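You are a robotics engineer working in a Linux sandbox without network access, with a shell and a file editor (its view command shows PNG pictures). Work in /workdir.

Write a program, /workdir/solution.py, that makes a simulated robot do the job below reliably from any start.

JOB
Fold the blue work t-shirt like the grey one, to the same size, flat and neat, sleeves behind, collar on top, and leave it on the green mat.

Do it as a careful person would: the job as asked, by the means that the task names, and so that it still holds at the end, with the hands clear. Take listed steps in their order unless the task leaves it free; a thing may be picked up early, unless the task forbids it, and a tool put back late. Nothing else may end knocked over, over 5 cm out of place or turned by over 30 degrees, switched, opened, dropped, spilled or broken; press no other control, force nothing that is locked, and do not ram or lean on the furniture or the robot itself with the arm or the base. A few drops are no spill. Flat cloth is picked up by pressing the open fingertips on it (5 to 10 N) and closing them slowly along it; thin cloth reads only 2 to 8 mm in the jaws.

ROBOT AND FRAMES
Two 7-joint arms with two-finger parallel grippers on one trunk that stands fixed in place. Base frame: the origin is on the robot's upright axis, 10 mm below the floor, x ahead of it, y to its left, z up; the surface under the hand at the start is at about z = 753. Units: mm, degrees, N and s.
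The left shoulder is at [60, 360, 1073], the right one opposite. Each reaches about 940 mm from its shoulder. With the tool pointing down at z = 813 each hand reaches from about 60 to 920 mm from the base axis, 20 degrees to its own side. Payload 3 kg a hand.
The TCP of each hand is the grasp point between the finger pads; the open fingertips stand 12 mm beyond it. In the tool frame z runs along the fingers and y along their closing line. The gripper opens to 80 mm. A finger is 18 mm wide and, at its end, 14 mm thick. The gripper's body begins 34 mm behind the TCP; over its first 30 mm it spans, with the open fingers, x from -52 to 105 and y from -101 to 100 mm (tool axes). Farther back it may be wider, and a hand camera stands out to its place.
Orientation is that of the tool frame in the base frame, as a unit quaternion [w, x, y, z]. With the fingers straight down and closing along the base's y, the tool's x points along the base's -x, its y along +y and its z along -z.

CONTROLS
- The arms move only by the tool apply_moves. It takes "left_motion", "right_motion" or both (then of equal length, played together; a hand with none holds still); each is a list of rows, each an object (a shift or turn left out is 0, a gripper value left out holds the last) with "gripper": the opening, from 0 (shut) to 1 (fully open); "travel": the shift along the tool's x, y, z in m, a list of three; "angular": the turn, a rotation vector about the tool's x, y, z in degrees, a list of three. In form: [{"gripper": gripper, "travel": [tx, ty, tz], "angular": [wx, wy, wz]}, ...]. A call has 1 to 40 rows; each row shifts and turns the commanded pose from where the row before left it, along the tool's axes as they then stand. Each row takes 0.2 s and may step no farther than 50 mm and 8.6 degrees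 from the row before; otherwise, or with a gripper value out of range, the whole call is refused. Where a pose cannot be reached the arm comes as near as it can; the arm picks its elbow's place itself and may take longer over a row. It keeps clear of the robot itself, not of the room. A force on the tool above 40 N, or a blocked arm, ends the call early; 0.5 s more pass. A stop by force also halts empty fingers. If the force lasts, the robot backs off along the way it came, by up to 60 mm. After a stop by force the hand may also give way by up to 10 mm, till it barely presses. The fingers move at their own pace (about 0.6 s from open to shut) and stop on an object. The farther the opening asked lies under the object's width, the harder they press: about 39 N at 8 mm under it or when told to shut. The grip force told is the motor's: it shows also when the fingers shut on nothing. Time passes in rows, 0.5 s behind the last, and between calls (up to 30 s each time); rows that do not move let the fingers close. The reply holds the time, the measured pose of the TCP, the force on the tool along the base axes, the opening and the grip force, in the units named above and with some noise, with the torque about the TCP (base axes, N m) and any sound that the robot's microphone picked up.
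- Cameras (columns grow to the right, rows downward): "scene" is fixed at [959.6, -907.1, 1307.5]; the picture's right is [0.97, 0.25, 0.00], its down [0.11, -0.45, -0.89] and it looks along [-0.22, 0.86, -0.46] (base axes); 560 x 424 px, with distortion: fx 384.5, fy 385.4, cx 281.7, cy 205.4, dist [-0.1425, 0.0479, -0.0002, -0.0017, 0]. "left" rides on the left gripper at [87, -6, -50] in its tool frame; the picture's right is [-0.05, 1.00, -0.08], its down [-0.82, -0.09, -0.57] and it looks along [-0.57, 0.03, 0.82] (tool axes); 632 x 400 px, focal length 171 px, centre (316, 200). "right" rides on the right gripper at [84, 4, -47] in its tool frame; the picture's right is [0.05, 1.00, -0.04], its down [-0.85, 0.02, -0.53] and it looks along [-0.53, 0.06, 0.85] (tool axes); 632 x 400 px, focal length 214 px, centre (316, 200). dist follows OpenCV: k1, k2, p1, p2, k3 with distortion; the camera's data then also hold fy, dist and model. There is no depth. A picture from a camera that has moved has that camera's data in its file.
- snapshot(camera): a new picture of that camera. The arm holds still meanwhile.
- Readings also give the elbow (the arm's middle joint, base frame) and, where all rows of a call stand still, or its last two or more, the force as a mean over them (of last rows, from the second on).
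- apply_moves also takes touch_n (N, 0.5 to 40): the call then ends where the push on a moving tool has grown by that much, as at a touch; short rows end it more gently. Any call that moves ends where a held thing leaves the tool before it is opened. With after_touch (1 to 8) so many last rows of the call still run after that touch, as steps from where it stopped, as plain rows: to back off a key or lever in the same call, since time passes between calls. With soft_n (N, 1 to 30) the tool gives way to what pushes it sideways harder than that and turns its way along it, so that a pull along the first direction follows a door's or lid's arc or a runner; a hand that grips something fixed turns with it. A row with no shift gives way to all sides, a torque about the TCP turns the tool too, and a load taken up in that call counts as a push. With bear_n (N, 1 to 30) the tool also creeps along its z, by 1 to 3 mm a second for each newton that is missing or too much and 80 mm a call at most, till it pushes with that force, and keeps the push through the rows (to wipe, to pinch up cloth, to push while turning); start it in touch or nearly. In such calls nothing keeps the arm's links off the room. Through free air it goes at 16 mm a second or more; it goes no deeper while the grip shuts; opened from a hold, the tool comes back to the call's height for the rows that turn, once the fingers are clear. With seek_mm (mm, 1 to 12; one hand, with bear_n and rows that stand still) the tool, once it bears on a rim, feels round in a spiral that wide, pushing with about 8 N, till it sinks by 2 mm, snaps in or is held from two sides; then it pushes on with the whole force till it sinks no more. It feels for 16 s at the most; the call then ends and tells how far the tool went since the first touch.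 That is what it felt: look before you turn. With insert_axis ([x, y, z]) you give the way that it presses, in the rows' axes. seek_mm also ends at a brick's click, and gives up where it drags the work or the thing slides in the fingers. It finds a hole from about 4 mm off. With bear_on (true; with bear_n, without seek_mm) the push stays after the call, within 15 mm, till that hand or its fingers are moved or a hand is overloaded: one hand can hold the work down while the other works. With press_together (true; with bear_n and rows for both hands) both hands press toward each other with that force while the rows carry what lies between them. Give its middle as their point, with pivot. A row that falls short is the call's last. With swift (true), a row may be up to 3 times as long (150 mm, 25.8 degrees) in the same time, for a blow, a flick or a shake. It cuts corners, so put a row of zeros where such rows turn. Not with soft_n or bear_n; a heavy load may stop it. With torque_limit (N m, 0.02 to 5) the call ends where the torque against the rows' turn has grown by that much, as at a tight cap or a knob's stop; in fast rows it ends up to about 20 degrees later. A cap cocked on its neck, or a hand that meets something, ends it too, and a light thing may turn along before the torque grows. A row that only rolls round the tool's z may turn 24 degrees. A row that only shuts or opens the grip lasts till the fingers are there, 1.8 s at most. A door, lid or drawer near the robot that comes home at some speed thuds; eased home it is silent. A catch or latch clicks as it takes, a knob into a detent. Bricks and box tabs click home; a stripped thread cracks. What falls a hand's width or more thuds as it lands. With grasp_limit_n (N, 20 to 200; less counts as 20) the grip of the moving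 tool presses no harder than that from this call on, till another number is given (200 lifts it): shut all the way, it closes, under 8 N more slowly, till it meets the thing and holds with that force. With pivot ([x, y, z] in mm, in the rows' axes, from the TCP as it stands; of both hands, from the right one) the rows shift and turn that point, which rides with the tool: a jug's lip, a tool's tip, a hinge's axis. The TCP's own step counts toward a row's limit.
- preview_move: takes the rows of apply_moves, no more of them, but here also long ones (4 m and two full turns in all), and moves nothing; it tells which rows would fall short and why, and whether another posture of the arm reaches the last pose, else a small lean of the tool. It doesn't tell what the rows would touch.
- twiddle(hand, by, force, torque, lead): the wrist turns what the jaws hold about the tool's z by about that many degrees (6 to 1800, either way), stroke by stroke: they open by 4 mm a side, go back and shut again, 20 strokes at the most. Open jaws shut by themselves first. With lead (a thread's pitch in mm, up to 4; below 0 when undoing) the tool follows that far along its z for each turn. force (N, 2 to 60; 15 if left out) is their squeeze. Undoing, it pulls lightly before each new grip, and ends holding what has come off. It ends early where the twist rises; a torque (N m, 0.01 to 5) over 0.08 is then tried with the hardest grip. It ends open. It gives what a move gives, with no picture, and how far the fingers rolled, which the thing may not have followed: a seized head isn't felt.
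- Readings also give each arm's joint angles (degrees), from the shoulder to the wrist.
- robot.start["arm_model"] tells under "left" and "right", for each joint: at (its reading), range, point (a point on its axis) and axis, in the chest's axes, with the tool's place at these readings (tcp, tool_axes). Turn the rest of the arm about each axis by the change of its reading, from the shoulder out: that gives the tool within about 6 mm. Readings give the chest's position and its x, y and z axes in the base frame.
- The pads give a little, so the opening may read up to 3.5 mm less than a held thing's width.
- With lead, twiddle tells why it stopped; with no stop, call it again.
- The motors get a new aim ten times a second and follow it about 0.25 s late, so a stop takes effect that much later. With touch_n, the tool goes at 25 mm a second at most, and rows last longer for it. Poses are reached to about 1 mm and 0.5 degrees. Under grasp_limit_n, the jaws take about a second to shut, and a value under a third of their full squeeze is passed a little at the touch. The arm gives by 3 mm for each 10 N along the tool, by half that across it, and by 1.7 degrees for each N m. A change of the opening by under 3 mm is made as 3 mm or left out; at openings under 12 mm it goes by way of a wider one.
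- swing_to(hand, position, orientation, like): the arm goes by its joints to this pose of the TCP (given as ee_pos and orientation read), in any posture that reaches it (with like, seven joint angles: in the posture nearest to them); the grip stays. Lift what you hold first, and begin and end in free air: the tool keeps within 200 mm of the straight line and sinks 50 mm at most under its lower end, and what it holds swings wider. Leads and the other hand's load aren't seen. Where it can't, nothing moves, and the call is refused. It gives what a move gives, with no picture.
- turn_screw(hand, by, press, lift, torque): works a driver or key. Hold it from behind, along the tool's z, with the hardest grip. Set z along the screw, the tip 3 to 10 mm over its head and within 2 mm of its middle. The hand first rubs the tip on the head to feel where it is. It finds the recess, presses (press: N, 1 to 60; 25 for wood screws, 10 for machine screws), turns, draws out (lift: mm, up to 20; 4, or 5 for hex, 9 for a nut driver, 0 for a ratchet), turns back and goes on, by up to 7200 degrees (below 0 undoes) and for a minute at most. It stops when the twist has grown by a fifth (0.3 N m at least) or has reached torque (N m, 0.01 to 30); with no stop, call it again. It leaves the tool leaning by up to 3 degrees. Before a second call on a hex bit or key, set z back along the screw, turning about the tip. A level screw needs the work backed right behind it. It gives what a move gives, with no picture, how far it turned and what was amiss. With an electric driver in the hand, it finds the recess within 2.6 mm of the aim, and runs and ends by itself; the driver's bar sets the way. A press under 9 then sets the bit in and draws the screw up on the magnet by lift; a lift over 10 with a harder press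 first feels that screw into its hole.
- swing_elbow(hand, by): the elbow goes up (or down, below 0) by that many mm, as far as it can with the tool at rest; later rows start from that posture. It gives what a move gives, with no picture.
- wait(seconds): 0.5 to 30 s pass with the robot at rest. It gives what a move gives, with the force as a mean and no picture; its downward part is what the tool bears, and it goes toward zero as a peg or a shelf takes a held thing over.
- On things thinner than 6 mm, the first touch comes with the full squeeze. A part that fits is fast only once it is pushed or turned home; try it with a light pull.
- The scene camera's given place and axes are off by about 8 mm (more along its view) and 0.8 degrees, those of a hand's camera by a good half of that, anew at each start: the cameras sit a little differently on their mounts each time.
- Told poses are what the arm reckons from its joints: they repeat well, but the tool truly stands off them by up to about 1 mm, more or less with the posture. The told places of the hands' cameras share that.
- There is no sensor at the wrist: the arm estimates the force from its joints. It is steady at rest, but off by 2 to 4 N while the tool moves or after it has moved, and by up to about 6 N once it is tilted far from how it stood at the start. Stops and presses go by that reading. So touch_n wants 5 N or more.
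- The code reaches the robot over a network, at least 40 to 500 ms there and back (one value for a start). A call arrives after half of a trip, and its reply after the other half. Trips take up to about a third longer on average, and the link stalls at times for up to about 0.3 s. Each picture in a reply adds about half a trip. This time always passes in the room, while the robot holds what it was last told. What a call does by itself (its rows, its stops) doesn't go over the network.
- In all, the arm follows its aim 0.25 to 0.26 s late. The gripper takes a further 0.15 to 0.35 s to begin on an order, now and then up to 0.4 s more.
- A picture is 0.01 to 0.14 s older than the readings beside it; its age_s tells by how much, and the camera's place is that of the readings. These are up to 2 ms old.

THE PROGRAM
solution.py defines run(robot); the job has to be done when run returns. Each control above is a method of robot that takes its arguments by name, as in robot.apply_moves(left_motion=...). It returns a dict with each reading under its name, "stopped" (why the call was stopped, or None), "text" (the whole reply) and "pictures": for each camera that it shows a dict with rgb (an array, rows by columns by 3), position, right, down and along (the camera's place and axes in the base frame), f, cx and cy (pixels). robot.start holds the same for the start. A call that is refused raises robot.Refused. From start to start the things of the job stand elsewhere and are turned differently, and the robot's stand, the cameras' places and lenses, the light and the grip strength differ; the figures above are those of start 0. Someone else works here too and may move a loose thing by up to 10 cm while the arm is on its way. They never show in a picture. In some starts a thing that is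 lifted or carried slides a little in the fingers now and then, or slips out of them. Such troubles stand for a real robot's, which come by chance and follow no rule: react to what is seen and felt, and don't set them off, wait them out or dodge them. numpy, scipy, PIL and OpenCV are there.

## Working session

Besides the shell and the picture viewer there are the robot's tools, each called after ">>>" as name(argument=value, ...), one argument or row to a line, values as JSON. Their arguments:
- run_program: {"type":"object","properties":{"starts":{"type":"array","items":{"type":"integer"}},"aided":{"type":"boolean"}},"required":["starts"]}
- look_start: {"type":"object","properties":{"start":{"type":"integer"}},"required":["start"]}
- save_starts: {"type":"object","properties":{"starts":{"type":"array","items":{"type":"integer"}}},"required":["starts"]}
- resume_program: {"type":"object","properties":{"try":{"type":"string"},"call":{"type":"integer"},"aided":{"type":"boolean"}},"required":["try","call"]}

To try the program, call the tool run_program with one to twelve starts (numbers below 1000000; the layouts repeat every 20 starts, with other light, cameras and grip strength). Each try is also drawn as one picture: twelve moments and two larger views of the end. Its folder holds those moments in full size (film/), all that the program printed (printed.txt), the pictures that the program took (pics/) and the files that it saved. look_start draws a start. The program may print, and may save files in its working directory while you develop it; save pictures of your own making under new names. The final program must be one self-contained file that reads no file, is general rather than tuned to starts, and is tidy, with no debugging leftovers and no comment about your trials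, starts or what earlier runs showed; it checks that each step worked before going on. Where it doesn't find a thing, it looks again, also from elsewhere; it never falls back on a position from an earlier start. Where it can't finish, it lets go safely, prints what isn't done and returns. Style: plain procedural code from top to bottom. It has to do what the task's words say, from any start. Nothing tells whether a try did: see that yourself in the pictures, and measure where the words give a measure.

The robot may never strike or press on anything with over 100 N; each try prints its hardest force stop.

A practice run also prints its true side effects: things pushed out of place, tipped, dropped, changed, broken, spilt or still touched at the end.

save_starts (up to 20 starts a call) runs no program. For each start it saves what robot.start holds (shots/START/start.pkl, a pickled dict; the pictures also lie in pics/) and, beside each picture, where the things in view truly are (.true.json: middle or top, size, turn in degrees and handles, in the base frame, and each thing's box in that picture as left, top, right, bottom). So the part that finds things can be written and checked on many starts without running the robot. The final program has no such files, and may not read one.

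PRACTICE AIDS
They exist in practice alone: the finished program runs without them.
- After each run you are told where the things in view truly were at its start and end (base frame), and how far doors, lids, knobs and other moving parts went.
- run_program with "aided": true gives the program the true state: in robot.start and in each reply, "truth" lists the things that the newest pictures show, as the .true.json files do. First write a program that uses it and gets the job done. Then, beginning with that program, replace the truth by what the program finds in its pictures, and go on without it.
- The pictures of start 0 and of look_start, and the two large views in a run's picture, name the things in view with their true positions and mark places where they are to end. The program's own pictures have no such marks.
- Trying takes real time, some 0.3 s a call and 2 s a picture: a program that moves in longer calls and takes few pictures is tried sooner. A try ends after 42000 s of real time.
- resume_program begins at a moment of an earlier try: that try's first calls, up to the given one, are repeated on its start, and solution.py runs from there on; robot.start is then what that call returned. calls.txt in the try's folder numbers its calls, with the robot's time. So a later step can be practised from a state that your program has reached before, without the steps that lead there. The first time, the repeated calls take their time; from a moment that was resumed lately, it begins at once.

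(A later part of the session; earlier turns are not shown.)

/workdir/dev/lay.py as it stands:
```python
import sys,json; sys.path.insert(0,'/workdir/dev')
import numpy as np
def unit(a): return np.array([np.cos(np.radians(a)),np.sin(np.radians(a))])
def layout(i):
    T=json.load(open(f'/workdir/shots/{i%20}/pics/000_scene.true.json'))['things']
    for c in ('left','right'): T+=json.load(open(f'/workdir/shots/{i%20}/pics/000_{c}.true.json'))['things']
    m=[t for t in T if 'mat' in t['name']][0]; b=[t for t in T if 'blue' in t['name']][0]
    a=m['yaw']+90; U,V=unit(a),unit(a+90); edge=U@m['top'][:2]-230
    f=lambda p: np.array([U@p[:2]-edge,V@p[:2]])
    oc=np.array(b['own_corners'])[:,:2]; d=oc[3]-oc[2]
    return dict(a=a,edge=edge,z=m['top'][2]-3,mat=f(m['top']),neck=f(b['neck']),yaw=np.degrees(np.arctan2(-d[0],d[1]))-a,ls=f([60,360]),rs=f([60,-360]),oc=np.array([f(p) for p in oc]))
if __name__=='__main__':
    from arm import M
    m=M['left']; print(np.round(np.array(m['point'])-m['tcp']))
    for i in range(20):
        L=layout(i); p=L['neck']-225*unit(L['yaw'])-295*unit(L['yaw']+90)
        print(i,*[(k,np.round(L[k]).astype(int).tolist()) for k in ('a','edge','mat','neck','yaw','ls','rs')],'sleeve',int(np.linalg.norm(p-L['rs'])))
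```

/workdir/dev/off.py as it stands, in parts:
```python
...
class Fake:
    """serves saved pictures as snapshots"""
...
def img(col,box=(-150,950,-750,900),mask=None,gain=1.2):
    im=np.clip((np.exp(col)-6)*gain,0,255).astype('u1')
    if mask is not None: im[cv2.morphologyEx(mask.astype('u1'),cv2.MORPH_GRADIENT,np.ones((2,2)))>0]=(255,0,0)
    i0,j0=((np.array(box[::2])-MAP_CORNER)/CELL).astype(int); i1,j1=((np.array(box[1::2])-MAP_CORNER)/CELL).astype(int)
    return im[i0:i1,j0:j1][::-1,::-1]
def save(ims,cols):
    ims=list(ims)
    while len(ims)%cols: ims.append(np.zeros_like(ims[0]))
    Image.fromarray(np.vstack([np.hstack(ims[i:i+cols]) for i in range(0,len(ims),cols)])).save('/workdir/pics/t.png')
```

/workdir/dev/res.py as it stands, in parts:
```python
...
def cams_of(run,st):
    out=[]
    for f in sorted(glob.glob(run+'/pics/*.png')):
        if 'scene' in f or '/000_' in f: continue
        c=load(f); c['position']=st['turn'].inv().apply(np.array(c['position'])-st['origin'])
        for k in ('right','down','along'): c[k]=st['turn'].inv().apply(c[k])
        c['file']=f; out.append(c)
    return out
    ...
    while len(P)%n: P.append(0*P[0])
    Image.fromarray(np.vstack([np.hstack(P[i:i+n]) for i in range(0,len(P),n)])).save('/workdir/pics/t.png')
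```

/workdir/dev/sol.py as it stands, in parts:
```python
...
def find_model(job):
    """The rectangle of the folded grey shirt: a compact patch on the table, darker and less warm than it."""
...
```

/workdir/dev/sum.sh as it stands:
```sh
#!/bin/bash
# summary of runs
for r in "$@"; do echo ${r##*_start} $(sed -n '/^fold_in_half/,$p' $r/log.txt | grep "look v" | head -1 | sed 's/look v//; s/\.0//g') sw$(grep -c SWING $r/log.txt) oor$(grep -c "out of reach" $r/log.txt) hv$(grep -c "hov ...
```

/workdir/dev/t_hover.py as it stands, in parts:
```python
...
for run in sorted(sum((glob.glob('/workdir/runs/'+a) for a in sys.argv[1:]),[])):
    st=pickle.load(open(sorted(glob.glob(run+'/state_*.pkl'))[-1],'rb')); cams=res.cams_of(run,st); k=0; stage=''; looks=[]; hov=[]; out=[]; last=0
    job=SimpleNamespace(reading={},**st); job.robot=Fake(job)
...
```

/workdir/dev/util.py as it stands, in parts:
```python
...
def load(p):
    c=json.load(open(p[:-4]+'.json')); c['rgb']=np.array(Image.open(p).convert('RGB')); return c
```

>>> run_program(
  starts=[60,62,63,64,65,66,67,69,70,76,78,79],
  aided=true,
)

```text
start 60: the program ran to its end; ended at 249 s after 153 calls; force stops 0; side effects: none; picture: runs/036_start60/film.png
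truly, at the start (base frame, mm): green mat top [629.0, -207.0, 753.0], turned -80.0 degrees; blue work t-shirt middle [614.0, 451.0, 753.0], its own corners (two of the hem, then the upper outer ends) [[423.0, 731.0, 752.0], [751.0, 367.0, 758.0], [799.0, 99.0, 751.0], [674.0, 812.0, 751.0]], the middle of its top edge [866.0, 478.0, 752.0], 75% lying open
truly, at the end (base frame, mm): green mat top [629.0, -207.0, 753.0], turned -80.0 degrees; blue work t-shirt middle [619.0, -206.0, 765.0], its own corners (two of the hem, then the upper outer ends) [[754.0, -125.0, 766.0], [779.0, -248.0, 763.0], [702.0, -147.0, 769.0], [685.0, -179.0, 758.0]], the middle of its top edge [784.0, -190.0, 755.0], 29% lying open
folded shirt: 295 x 343 mm, grey one: 288 x 336 mm
top 40
folded shirt: 302 x 344 mm, grey one: 288 x 336 mm
top 32

start 62: the program ran to its end; ended at 244 s after 143 calls; force stops 0; side effects: none; picture: runs/036_start62/film.png
truly, at the start (base frame, mm): green mat top [519.0, -269.0, 739.0], turned -87.0 degrees; blue work t-shirt middle [609.0, 381.0, 739.0], its own corners (two of the hem, then the upper outer ends) [[483.0, 696.0, 738.0], [725.0, 269.0, 744.0], [713.0, -2.0, 737.0], [745.0, 720.0, 737.0]], the middle of its top edge [861.0, 353.0, 737.0], 74% lying open; folded grey t-shirt middle [950.0, -379.0, 745.0], turned -90.0 degrees
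truly, at the end (base frame, mm): green mat top [519.0, -269.0, 739.0], turned -87.0 degrees; blue work t-shirt middle [504.0, -268.0, 751.0], its own corners (two of the hem, then the upper outer ends) [[624.0, -222.0, 747.0], [651.0, -316.0, 746.0], [601.0, -224.0, 765.0], [570.0, -248.0, 753.0]], the middle of its top edge [679.0, -255.0, 745.0], 28% lying open
folded shirt: 278 x 360 mm, grey one: 288 x 358 mm
top 44
folded shirt: 280 x 358 mm, grey one: 288 x 358 mm
top 37

start 63: the program ran to its end; ended at 239 s after 147 calls; force stops 0; side effects: none; picture: runs/036_start63/film.png
truly, at the start (base frame, mm): green mat top [622.0, -221.0, 750.0], turned -77.0 degrees; blue work t-shirt middle [518.0, 462.0, 750.0], its own corners (two of the hem, then the upper outer ends) [[316.0, 734.0, 749.0], [658.0, 383.0, 755.0], [717.0, 117.0, 748.0], [564.0, 824.0, 748.0]], the middle of its top edge [768.0, 498.0, 748.0], 75% lying open
truly, at the end (base frame, mm): green mat top [622.0, -221.0, 750.0], turned -77.0 degrees; blue work t-shirt middle [598.0, -217.0, 764.0], its own corners (two of the hem, then the upper outer ends) [[709.0, -119.0, 757.0], [758.0, -284.0, 763.0], [694.0, -222.0, 771.0], [689.0, -188.0, 763.0]], the middle of its top edge [750.0, -177.0, 751.0], 28% lying open
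folded shirt: 290 x 346 mm, grey one: 282 x 347 mm
top 40
folded shirt: 290 x 346 mm, grey one: 282 x 347 mm
top 38

start 64: the program ran to its end; ended at 228 s after 149 calls; force stops 0; side effects: none; picture: runs/036_start64/film.png
truly, at the start (base frame, mm): green mat top [475.0, -225.0, 752.0], turned -90.0 degrees; blue work t-shirt middle [582.0, 461.0, 752.0], its own corners (two of the hem, then the upper outer ends) [[385.0, 737.0, 751.0], [721.0, 380.0, 757.0], [775.0, 112.0, 750.0], [634.0, 823.0, 750.0]], the middle of its top edge [833.0, 493.0, 750.0], 75% lying open
truly, at the end (base frame, mm): green mat top [475.0, -225.0, 752.0], turned -90.0 degrees; blue work t-shirt middle [453.0, -223.0, 764.0], its own corners (two of the hem, then the upper outer ends) [[524.0, -201.0, 767.0], [525.0, -341.0, 760.0], [561.0, -280.0, 768.0], [562.0, -220.0, 753.0]], the middle of its top edge [651.0, -214.0, 753.0], 32% lying open
folded shirt: 293 x 390 mm, grey one: 292 x 386 mm
top 47
folded shirt: 295 x 393 mm, grey one: 292 x 386 mm
top 43

start 65: the program ran to its end; ended at 252 s after 155 calls; force stops 0; side effects: none; picture: runs/036_start65/film.png
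truly, at the start (base frame, mm): green mat top [595.0, -70.0, 741.0], turned -75.0 degrees; blue work t-shirt middle [506.0, 561.0, 742.0], its own corners (two of the hem, then the upper outer ends) [[301.0, 831.0, 740.0], [647.0, 484.0, 746.0], [708.0, 218.0, 739.0], [548.0, 924.0, 739.0]], the middle of its top edge [756.0, 600.0, 740.0], 75% lying open
truly, at the end (base frame, mm): green mat top [595.0, -70.0, 741.0], turned -75.0 degrees; blue work t-shirt middle [588.0, -75.0, 754.0], its own corners (two of the hem, then the upper outer ends) [[683.0, 40.0, 743.0], [654.0, -64.0, 742.0], [597.0, -26.0, 757.0], [657.0, -65.0, 755.0]], the middle of its top edge [721.0, -67.0, 763.0], 26% lying open
folded shirt: 299 x 280 mm, grey one: 288 x 294 mm
top 51
folded shirt: 301 x 278 mm, grey one: 288 x 294 mm
top 36

start 66: the program ran to its end; ended at 243 s after 152 calls; force stops 0; side effects: none; picture: runs/036_start66/film.png
truly, at the start (base frame, mm): green mat top [561.0, -234.0, 738.0], turned -81.0 degrees; blue work t-shirt middle [549.0, 433.0, 739.0], its own corners (two of the hem, then the upper outer ends) [[337.0, 699.0, 738.0], [692.0, 360.0, 743.0], [760.0, 96.0, 737.0], [582.0, 798.0, 737.0]], the middle of its top edge [798.0, 479.0, 737.0], 75% lying open
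truly, at the end (base frame, mm): green mat top [561.0, -234.0, 738.0], turned -81.0 degrees; blue work t-shirt middle [537.0, -234.0, 751.0], its own corners (two of the hem, then the upper outer ends) [[643.0, -158.0, 750.0], [705.0, -358.0, 746.0], [593.0, -265.0, 744.0], [633.0, -210.0, 743.0]], the middle of its top edge [716.0, -214.0, 740.0], 31% lying open
folded shirt: 310 x 370 mm, grey one: 298 x 367 mm
top 40
folded shirt: 312 x 368 mm, grey one: 298 x 367 mm
top 36

start 67: the program ran to its end; ended at 274 s after 150 calls; force stops 0; side effects: none; picture: runs/036_start67/film.png
truly, at the start (base frame, mm): green mat top [512.0, -275.0, 751.0], turned -84.0 degrees; blue work t-shirt middle [564.0, 397.0, 751.0], its own corners (two of the hem, then the upper outer ends) [[423.0, 706.0, 750.0], [685.0, 291.0, 756.0], [687.0, 19.0, 749.0], [684.0, 743.0, 749.0]], the middle of its top edge [817.0, 381.0, 750.0], 75% lying open
truly, at the end (base frame, mm): green mat top [512.0, -275.0, 751.0], turned -84.0 degrees; blue work t-shirt middle [493.0, -278.0, 764.0], its own corners (two of the hem, then the upper outer ends) [[601.0, -214.0, 759.0], [635.0, -389.0, 762.0], [550.0, -290.0, 759.0], [603.0, -269.0, 763.0]], the middle of its top edge [673.0, -289.0, 753.0], 30% lying open
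folded shirt: 306 x 362 mm, grey one: 287 x 359 mm
top 47
folded shirt: 306 x 362 mm, grey one: 287 x 359 mm
top 46

start 69: the program ran to its end; ended at 281 s after 159 calls; force stops 0; side effects: none; picture: runs/036_start69/film.png
truly, at the start (base frame, mm): green mat top [569.0, -286.0, 749.0], turned -83.0 degrees; blue work t-shirt middle [550.0, 388.0, 749.0], its own corners (two of the hem, then the upper outer ends) [[386.0, 685.0, 748.0], [679.0, 292.0, 754.0], [701.0, 20.0, 747.0], [644.0, 741.0, 747.0]], the middle of its top edge [803.0, 391.0, 748.0], 75% lying open
truly, at the end (base frame, mm): green mat top [569.0, -286.0, 749.0], turned -83.0 degrees; blue work t-shirt middle [542.0, -283.0, 761.0], its own corners (two of the hem, then the upper outer ends) [[672.0, -150.0, 756.0], [680.0, -383.0, 750.0], [626.0, -337.0, 765.0], [616.0, -249.0, 757.0]], the middle of its top edge [703.0, -273.0, 753.0], 30% lying open
folded shirt: 307 x 347 mm, grey one: 283 x 351 mm
top 45
folded shirt: 312 x 342 mm, grey one: 283 x 351 mm
top 40

start 70: the program ran to its end; ended at 259 s after 152 calls; force stops 0; side effects: none; picture: runs/036_start70/film.png
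truly, at the start (base frame, mm): green mat top [618.0, -238.0, 735.0], turned -87.0 degrees; blue work t-shirt middle [674.0, 413.0, 735.0], its own corners (two of the hem, then the upper outer ends) [[489.0, 697.0, 734.0], [810.0, 326.0, 740.0], [852.0, 57.0, 733.0], [742.0, 773.0, 733.0]], the middle of its top edge [927.0, 435.0, 733.0], 75% lying open
truly, at the end (base frame, mm): green mat top [618.0, -238.0, 735.0], turned -87.0 degrees; blue work t-shirt middle [611.0, -233.0, 748.0], its own corners (two of the hem, then the upper outer ends) [[741.0, -167.0, 758.0], [763.0, -269.0, 754.0], [699.0, -188.0, 760.0], [677.0, -215.0, 740.0]], the middle of its top edge [774.0, -235.0, 745.0], 27% lying open
folded shirt: 304 x 356 mm, grey one: 292 x 338 mm
top 50
folded shirt: 302 x 358 mm, grey one: 292 x 338 mm
top 37

start 76: the program ran to its end; ended at 263 s after 152 calls; force stops 0; side effects: none; picture: runs/036_start76/film.png
truly, at the start (base frame, mm): green mat top [634.0, -279.0, 739.0], turned -81.0 degrees; blue work t-shirt middle [604.0, 394.0, 739.0], its own corners (two of the hem, then the upper outer ends) [[445.0, 693.0, 738.0], [731.0, 295.0, 744.0], [749.0, 23.0, 737.0], [703.0, 745.0, 737.0]], the middle of its top edge [857.0, 392.0, 737.0], 75% lying open
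truly, at the end (base frame, mm): green mat top [634.0, -279.0, 739.0], turned -81.0 degrees; blue work t-shirt middle [616.0, -270.0, 751.0], its own corners (two of the hem, then the upper outer ends) [[728.0, -157.0, 750.0], [769.0, -360.0, 744.0], [737.0, -242.0, 746.0], [674.0, -230.0, 743.0]], the middle of its top edge [784.0, -233.0, 740.0], 30% lying open
folded shirt: 302 x 349 mm, grey one: 281 x 352 mm
top 49
folded shirt: 311 x 347 mm, grey one: 281 x 352 mm
top 35

start 78: the program ran to its end; ended at 289 s after 145 calls; force stops 0; side effects: none; picture: runs/036_start78/film.png
truly, at the start (base frame, mm): green mat top [552.0, -251.0, 736.0], turned -91.0 degrees; blue work t-shirt middle [645.0, 396.0, 736.0], its own corners (two of the hem, then the upper outer ends) [[501.0, 703.0, 735.0], [768.0, 291.0, 741.0], [772.0, 19.0, 735.0], [762.0, 742.0, 734.0]], the middle of its top edge [898.0, 382.0, 734.0], 75% lying open
truly, at the end (base frame, mm): green mat top [552.0, -251.0, 736.0], turned -91.0 degrees; blue work t-shirt middle [529.0, -268.0, 747.0], its own corners (two of the hem, then the upper outer ends) [[645.0, -195.0, 743.0], [647.0, -415.0, 740.0], [651.0, -268.0, 740.0], [615.0, -287.0, 746.0]], the middle of its top edge [709.0, -278.0, 737.0], 31% lying open
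folded shirt: 324 x 368 mm, grey one: 290 x 362 mm
not done: the folded shirt has not the grey one's size
top 40
folded shirt: 328 x 366 mm, grey one: 290 x 362 mm
top 33

start 79: the program ran to its end; ended at 279 s after 147 calls; force stops 0; side effects: none; picture: runs/036_start79/film.png
truly, at the start (base frame, mm): green mat top [429.0, -473.0, 734.0], turned -101.0 degrees; blue work t-shirt middle [623.0, 182.0, 735.0], its own corners (two of the hem, then the upper outer ends) [[554.0, 514.0, 733.0], [718.0, 52.0, 739.0], [659.0, -215.0, 732.0], [817.0, 492.0, 732.0]], the middle of its top edge [866.0, 110.0, 733.0], 75% lying open
truly, at the end (base frame, mm): green mat top [429.0, -473.0, 734.0], turned -101.0 degrees; blue work t-shirt middle [408.0, -442.0, 747.0], its own corners (two of the hem, then the upper outer ends) [[568.0, -425.0, 745.0], [540.0, -514.0, 746.0], [519.0, -489.0, 746.0], [452.0, -468.0, 739.0]], the middle of its top edge [573.0, -472.0, 736.0], 28% lying open
folded shirt: 295 x 343 mm, grey one: 284 x 355 mm
top 44
folded shirt: 300 x 343 mm, grey one: 284 x 355 mm
top 38
```

```bash
cd /workdir; cat > dev/fin.py <<'EOF'
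"""top views of the program's own last look"""
from res import *
P=[]
for run in sys.argv[1:]:
    st=pickle.load(open(sorted(glob.glob(run+'/state_*.pkl'))[-1],'rb')); cs=[c for c in cams_of(run,st) if 'right' in c['file'] and c['position'][2]>480]
    c=cs[-1]; m=st['mat'].middle; g=np.arange(240,-240,-1.5)
    X=np.stack([*np.meshgrid(m[0]+g,m[1]+g,indexing='ij'),np.full((320,320),25)],-1)-c['position']
    d=X@c['along']; im=cv2.remap(c['rgb'],(c['cx']+c['f']*(X@c['right'])/d).astype('f4'),(c['cy']+c['f']*(X@c['down'])/d).astype('f4'),cv2.INTER_CUBIC)
    im=np.clip(im*(80/im[100:220,100:220].mean()),0,255).astype('u1'); cv2.putText(im,run.split('/')[-1],(3,12),0,0.45,(255,0,0)); P.append(im)
n=min(4,len(P))
while len(P)%n: P.append(0*P[0])
Image.fromarray(np.vstack([np.hstack(P[i:i+n]) for i in range(0,len(P),n)])).save('/workdir/pics/t.png')
EOF
python3 dev/fin.py runs/036*; dev/sum.sh runs/036*
```

```text
60 -398 288 176+260 172+264 168+260 162+262 160+250 sw0 oor0 hv0 | 4.7/20, 4.7/19 2.3/19, 3.5/23 2.3/19, 4.7/25 3.1/26, 6.6/19 8.2/5, 6.2/22
62 -350 334 188+252 184+256 182+248 176+248 172+248 sw0 oor0 hv0 | 3.8/34, 3.4/38 3.1/17, 3.4/38 3.1/17, 3.4/37 3.0/28, 7.9/30 6.1/23
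63 -406 276 186+252 182+258 172+260 172+256 170+256 sw0 oor0 hv0 | 3.3/24, 4.8/16 3.0/24, 3.9/23 3.0/24, 4.2/24 2.4/24, 7.2/17 6.9/12
64 -294 388 168+260 158+268 154+264 152+260 148+258 sw1 oor0 hv0 | 3.4/37, 3.6/45 2.2/29, 3.2/44 2.2/29, 4.6/45 2.4/45, 7.0/27 6.0/36
65 -298 402 180+258 180+258 184+244 186+246 182+238 sw1 oor0 hv0 | 4.4/34, 3.1/23 3.1/24, 3.8/27, 4.2/34 3.1/24, 3.6/32 2.9/29, 6.5/20 5.5/34
66 -380 312 172+272 162+274 148+270 136+276 124+290 sw0 oor0 hv0 | 4.0/22, 2.2/22 3.0/26, 3.8/18, 4.0/22 3.0/25, 3.5/22 3.0/27, 6.5/22 6.8/19
67 -348 326 170+256 166+264 172+244 172+242 164+246 sw1 oor0 hv0 | 4.7/21, 4.7/6 2.2/20, 4.0/20 2.2/19, 3.7/20 2.8/17, 7.1/14 8.1/21
69 -390 312 178+262 180+262 186+268 190+282 202+244 sw0 oor0 hv0 | 6.5/3, 4.6/29, 4.0/29 2.9/29, 3.1/27 2.9/29, 5.1/28 2.9/29, 3.1/29 3.4/29, 8.7/6 6.8/19
70 -346 340 186+258 182+266 190+256 190+252 190+248 sw0 oor0 hv0 | 3.8/24, 3.8/25 3.0/8, 3.0/22 2.7/8, 3.8/26 2.7/8, 4.2/26 3.0/10, 6.8/22 8.4/6
76 -398 276 182+252 180+256 184+252 188+252 196+244 sw0 oor0 hv0 | 4.6/19, 3.8/16 3.4/15, 3.9/21 3.4/15, 3.8/21 2.9/5, 4.0/20, 8.2/12 7.9/12
78 -340 344 182+262 182+264 174+260 176+258 172+262 sw0 oor0 hv0 | 3.8/21, 4.2/29 2.7/23, 3.4/28 2.7/23, 3.4/25 3.4/26, 6.8/21 6.1/22
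79 -272 426 192+252 194+242 196+236 196+236 198+232 sw2 oor3 hv0 | 4.6/17, 4.6/15 4.4/21, 4.4/22 4.4/22, 4.2/19 2.9/19, 8.1/21 7.0/12
```

View /workdir/pics/t.png

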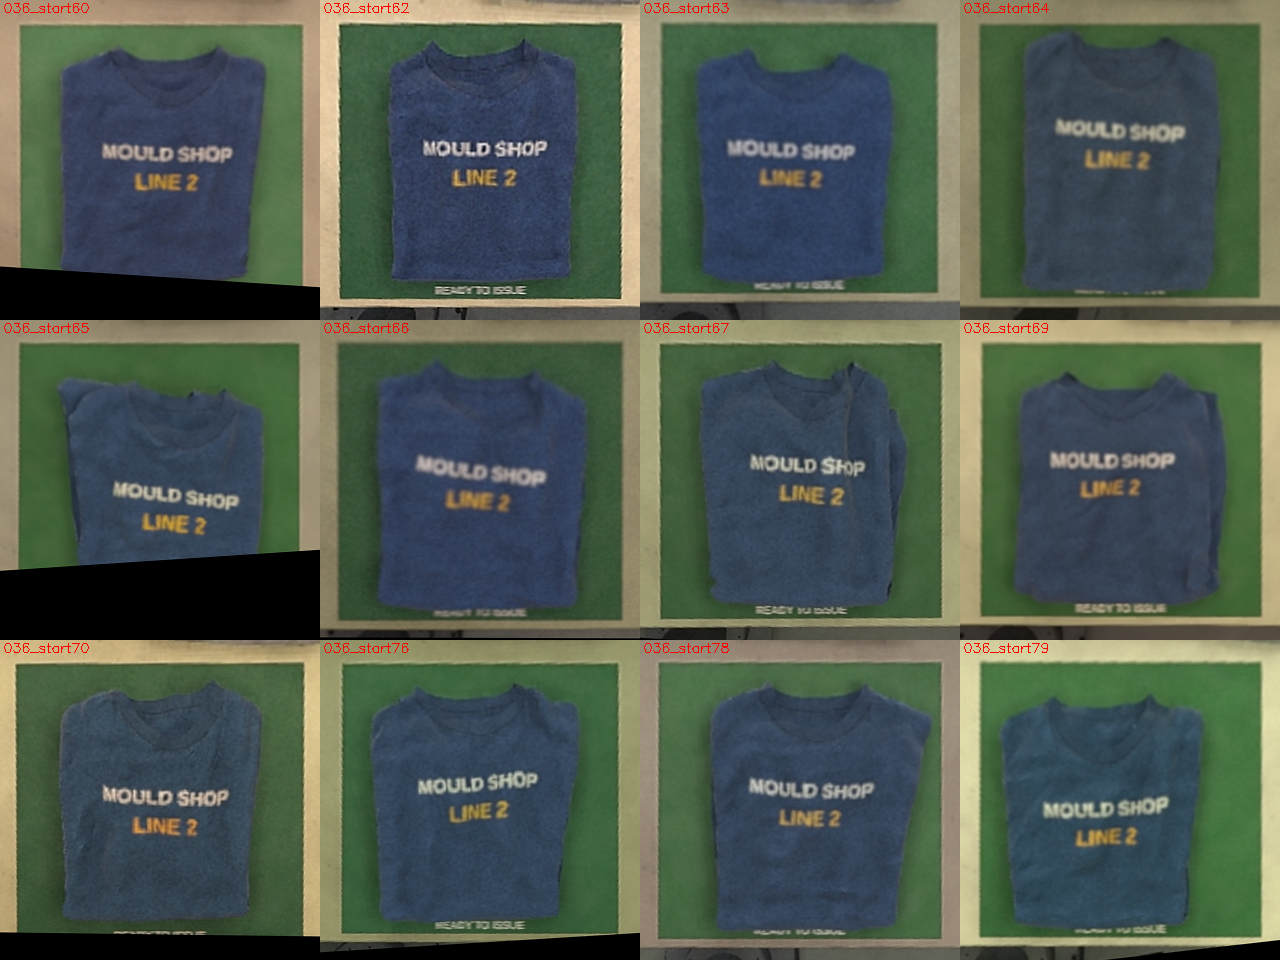

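```bash
cd /workdir; cat dev/t_model.py dev/off.py; grep "from call" runs/036_start78/log.txt | tr '\n' ';'; grep "out of reach" runs/036_start79/log.txt | cut -c1-300
```

```text
from off import *
b0=sol.box_of
def bo(m):
    b=b0(m); print('   ',b.size.round(),round(b.fill,2),end=''); return b
sol.box_of=bo
for run in sorted(glob.glob('/workdir/runs/023*')):
    fs=sorted(glob.glob(run+'/pics/*right.png')); i=int(run.split('start')[1])
    for f in fs[3:6 if i in (8,19) else 4]:
        job=fake(i); job.robot.q['right']=[f]*3
        try: find_model(job)
        except RuntimeError as e: print(e)
        print(' ',i)
for run in sorted(glob.glob('/workdir/runs/022*')):
        i=int(run.split('start')[1]);job=fake(i); job.robot.q['right']=[run+'/pics/006_right.png']*3
        try: find_model(job)
        except RuntimeError as e: print(e)
        print(' ',i)
import sys,glob; sys.path.insert(0,'/workdir/dev')
import sol
from sol import *
from util import load
from lay import layout
from PIL import Image
class Fake:
    """serves saved pictures as snapshots"""
    def __init__(s,job): s.job=job; s.q={h:[] for h in HANDS}
    def snapshot(s,camera):
        f=s.q[camera].pop(0); c=load(f)
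        st=load(f[:f.rindex('/')]+'/000_%s.png'%camera)
        A0=np.array([st['right'],st['down'],st['along']]).T; A=np.array([c['right'],c['down'],c['along']]).T
        R=Rotation.from_matrix(A@A0.T)*FINGERS_DOWN
        s.job.reading[camera+'_orientation']=np.roll(R.as_quat(),1); s.job.reading[camera+'_ee_pos']=c['position']-R.apply([85,0,-48])
        return {'pictures':{camera:c}}
def fake(i):
    L=layout(i)
    job=SimpleNamespace(reading={},origin=np.r_[L['edge']*unit(L['a']),L['z']],turn=Rotation.from_euler('z',L['a'],degrees=True),at={},holding=set(),blue={},width=282,length=362,mat=SimpleNamespace(middle=L['mat'],heading=0,size=np.array([430,440.])))
    job.robot=Fake(job); return job
def nomove(job,ways,*a,**k):
    for h in ways: job.at[h]=waypoint(ways[h][-1])
sol.move=nomove
def img(col,box=(-150,950,-750,900),mask=None,gain=1.2):
    im=np.clip((np.exp(col)-6)*gain,0,255).astype('u1')
    if mask is not None: im[cv2.morphologyEx(mask.astype('u1'),cv2.MORPH_GRADIENT,np.ones((2,2)))>0]=(255,0,0)
    i0,j0=((np.array(box[::2])-MAP_CORNER)/CELL).astype(int); i1,j1=((np.array(box[1::2])-MAP_CORNER)/CELL).astype(int)
    return im[i0:i1,j0:j1][::-1,::-1]
def save(ims,cols):
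    ims=list(ims)
    while len(ims)%cols: ims.append(np.zeros_like(ims[0]))
    Image.fromarray(np.vstack([np.hstack(ims[i:i+cols]) for i in range(0,len(ims),cols)])).save('/workdir/pics/t.png')
find_model from call 8;take_left_side from call 10;drag from call 13;hover from call 13;pinch from call 15;hover from call 25;pinch from call 28;spread from call 32;tighten from call 33;fold_far_side from call 39;hover from call 41;pinch from call 43;tighten from call 48;fold_near_side from call 56;hover from call 59;pinch from call 62;tighten from call 68;fold_in_half from call 75;hover from call 81;pinch from call 84;survey from call 96;survey from call 135;  88 t=188.3 l[422, -248, 395] F[0, -6, 1] w7.5/20 j48,71,14,30,-11,9,-56 r[428, -426, 396] F[-1, 3, 0] w6.6/11 j87,-80,-73,98,-42,90,-65 left hand out of reach, approached as far as the arm can: row 29 (row 29: the arm is stretched; short by 7.0 mm and 2.0 degrees)
  89 t=189.4 l[422, -248, 392] F[0, -7, 0] w7.7/20 j49,75,12,23,-8,13,-57 r[429, -427, 379] F[1, 5, 4] w6.6/11 j86,-81,-74,100,-43,89,-66 left hand out of reach, approached as far as the arm can: row 1 (row 1: the arm is stretched; short by 16.0 mm and 2.0 degrees)
  90 t=190.4 l[423, -248, 380] F[0, -6, 0] w7.7/20 j50,73,9,26,-3,11,-58 r[430, -427, 361] F[0, 6, 3] w6.6/11 j86,-82,-76,101,-44,87,-66 left hand out of reach, approached as far as the arm can: row 1 (row 1: the arm is stretched; short by 22.0 mm and 2.0 degrees)
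```

```bash
cd /workdir; cat > dev/t_model.py <<'EOF'
from off import *
import pickle,os
b0=sol.box_of; t0=sol.top_view; S={}
def bo(m):
    b=b0(m); S['m']=m; print(' ',b.size.round(),round(b.fill,2),end=''); return b
def tv(*a):
    S['c'],S['s']=t0(*a); return S['c'],S['s']
sol.box_of=bo; sol.top_view=tv; P=[]
for run in sys.argv[1:]:
    f=sorted(glob.glob(run+'/pics/*right.png'))[3]
    job=SimpleNamespace(reading={},**pickle.load(open(sorted(glob.glob(run+'/state_*.pkl'))[0],'rb'))); job.robot=Fake(job); job.robot.q['right']=[f]*4
    print(run[-3:],end='')
    try: find_model(job)
    except RuntimeError as e: print(' FAIL',end='')
    print(';',end=''); v=job.mat.middle[1]//2*2
    P.append(img(S['c']-0.7*~S['s'][...,None],(400,950,v-360,v+360),S['m']))
save(P,4)
EOF
python3 dev/t_model.py runs/036*
```

```text
t60  [336. 288.] 0.92;t62  [358. 288.] 0.93;t63  [347. 282.] 0.93;t64  [386. 292.] 0.89;t65  [288. 294.] 0.93;t66  [367. 298.] 0.93;t67  [359. 287.] 0.94;t69  [351. 283.] 0.94;t70  [338. 292.] 0.93;t76  [352. 281.] 0.94;t78  [362. 290.] 0.94;t79  [355. 284.] 0.93;
```

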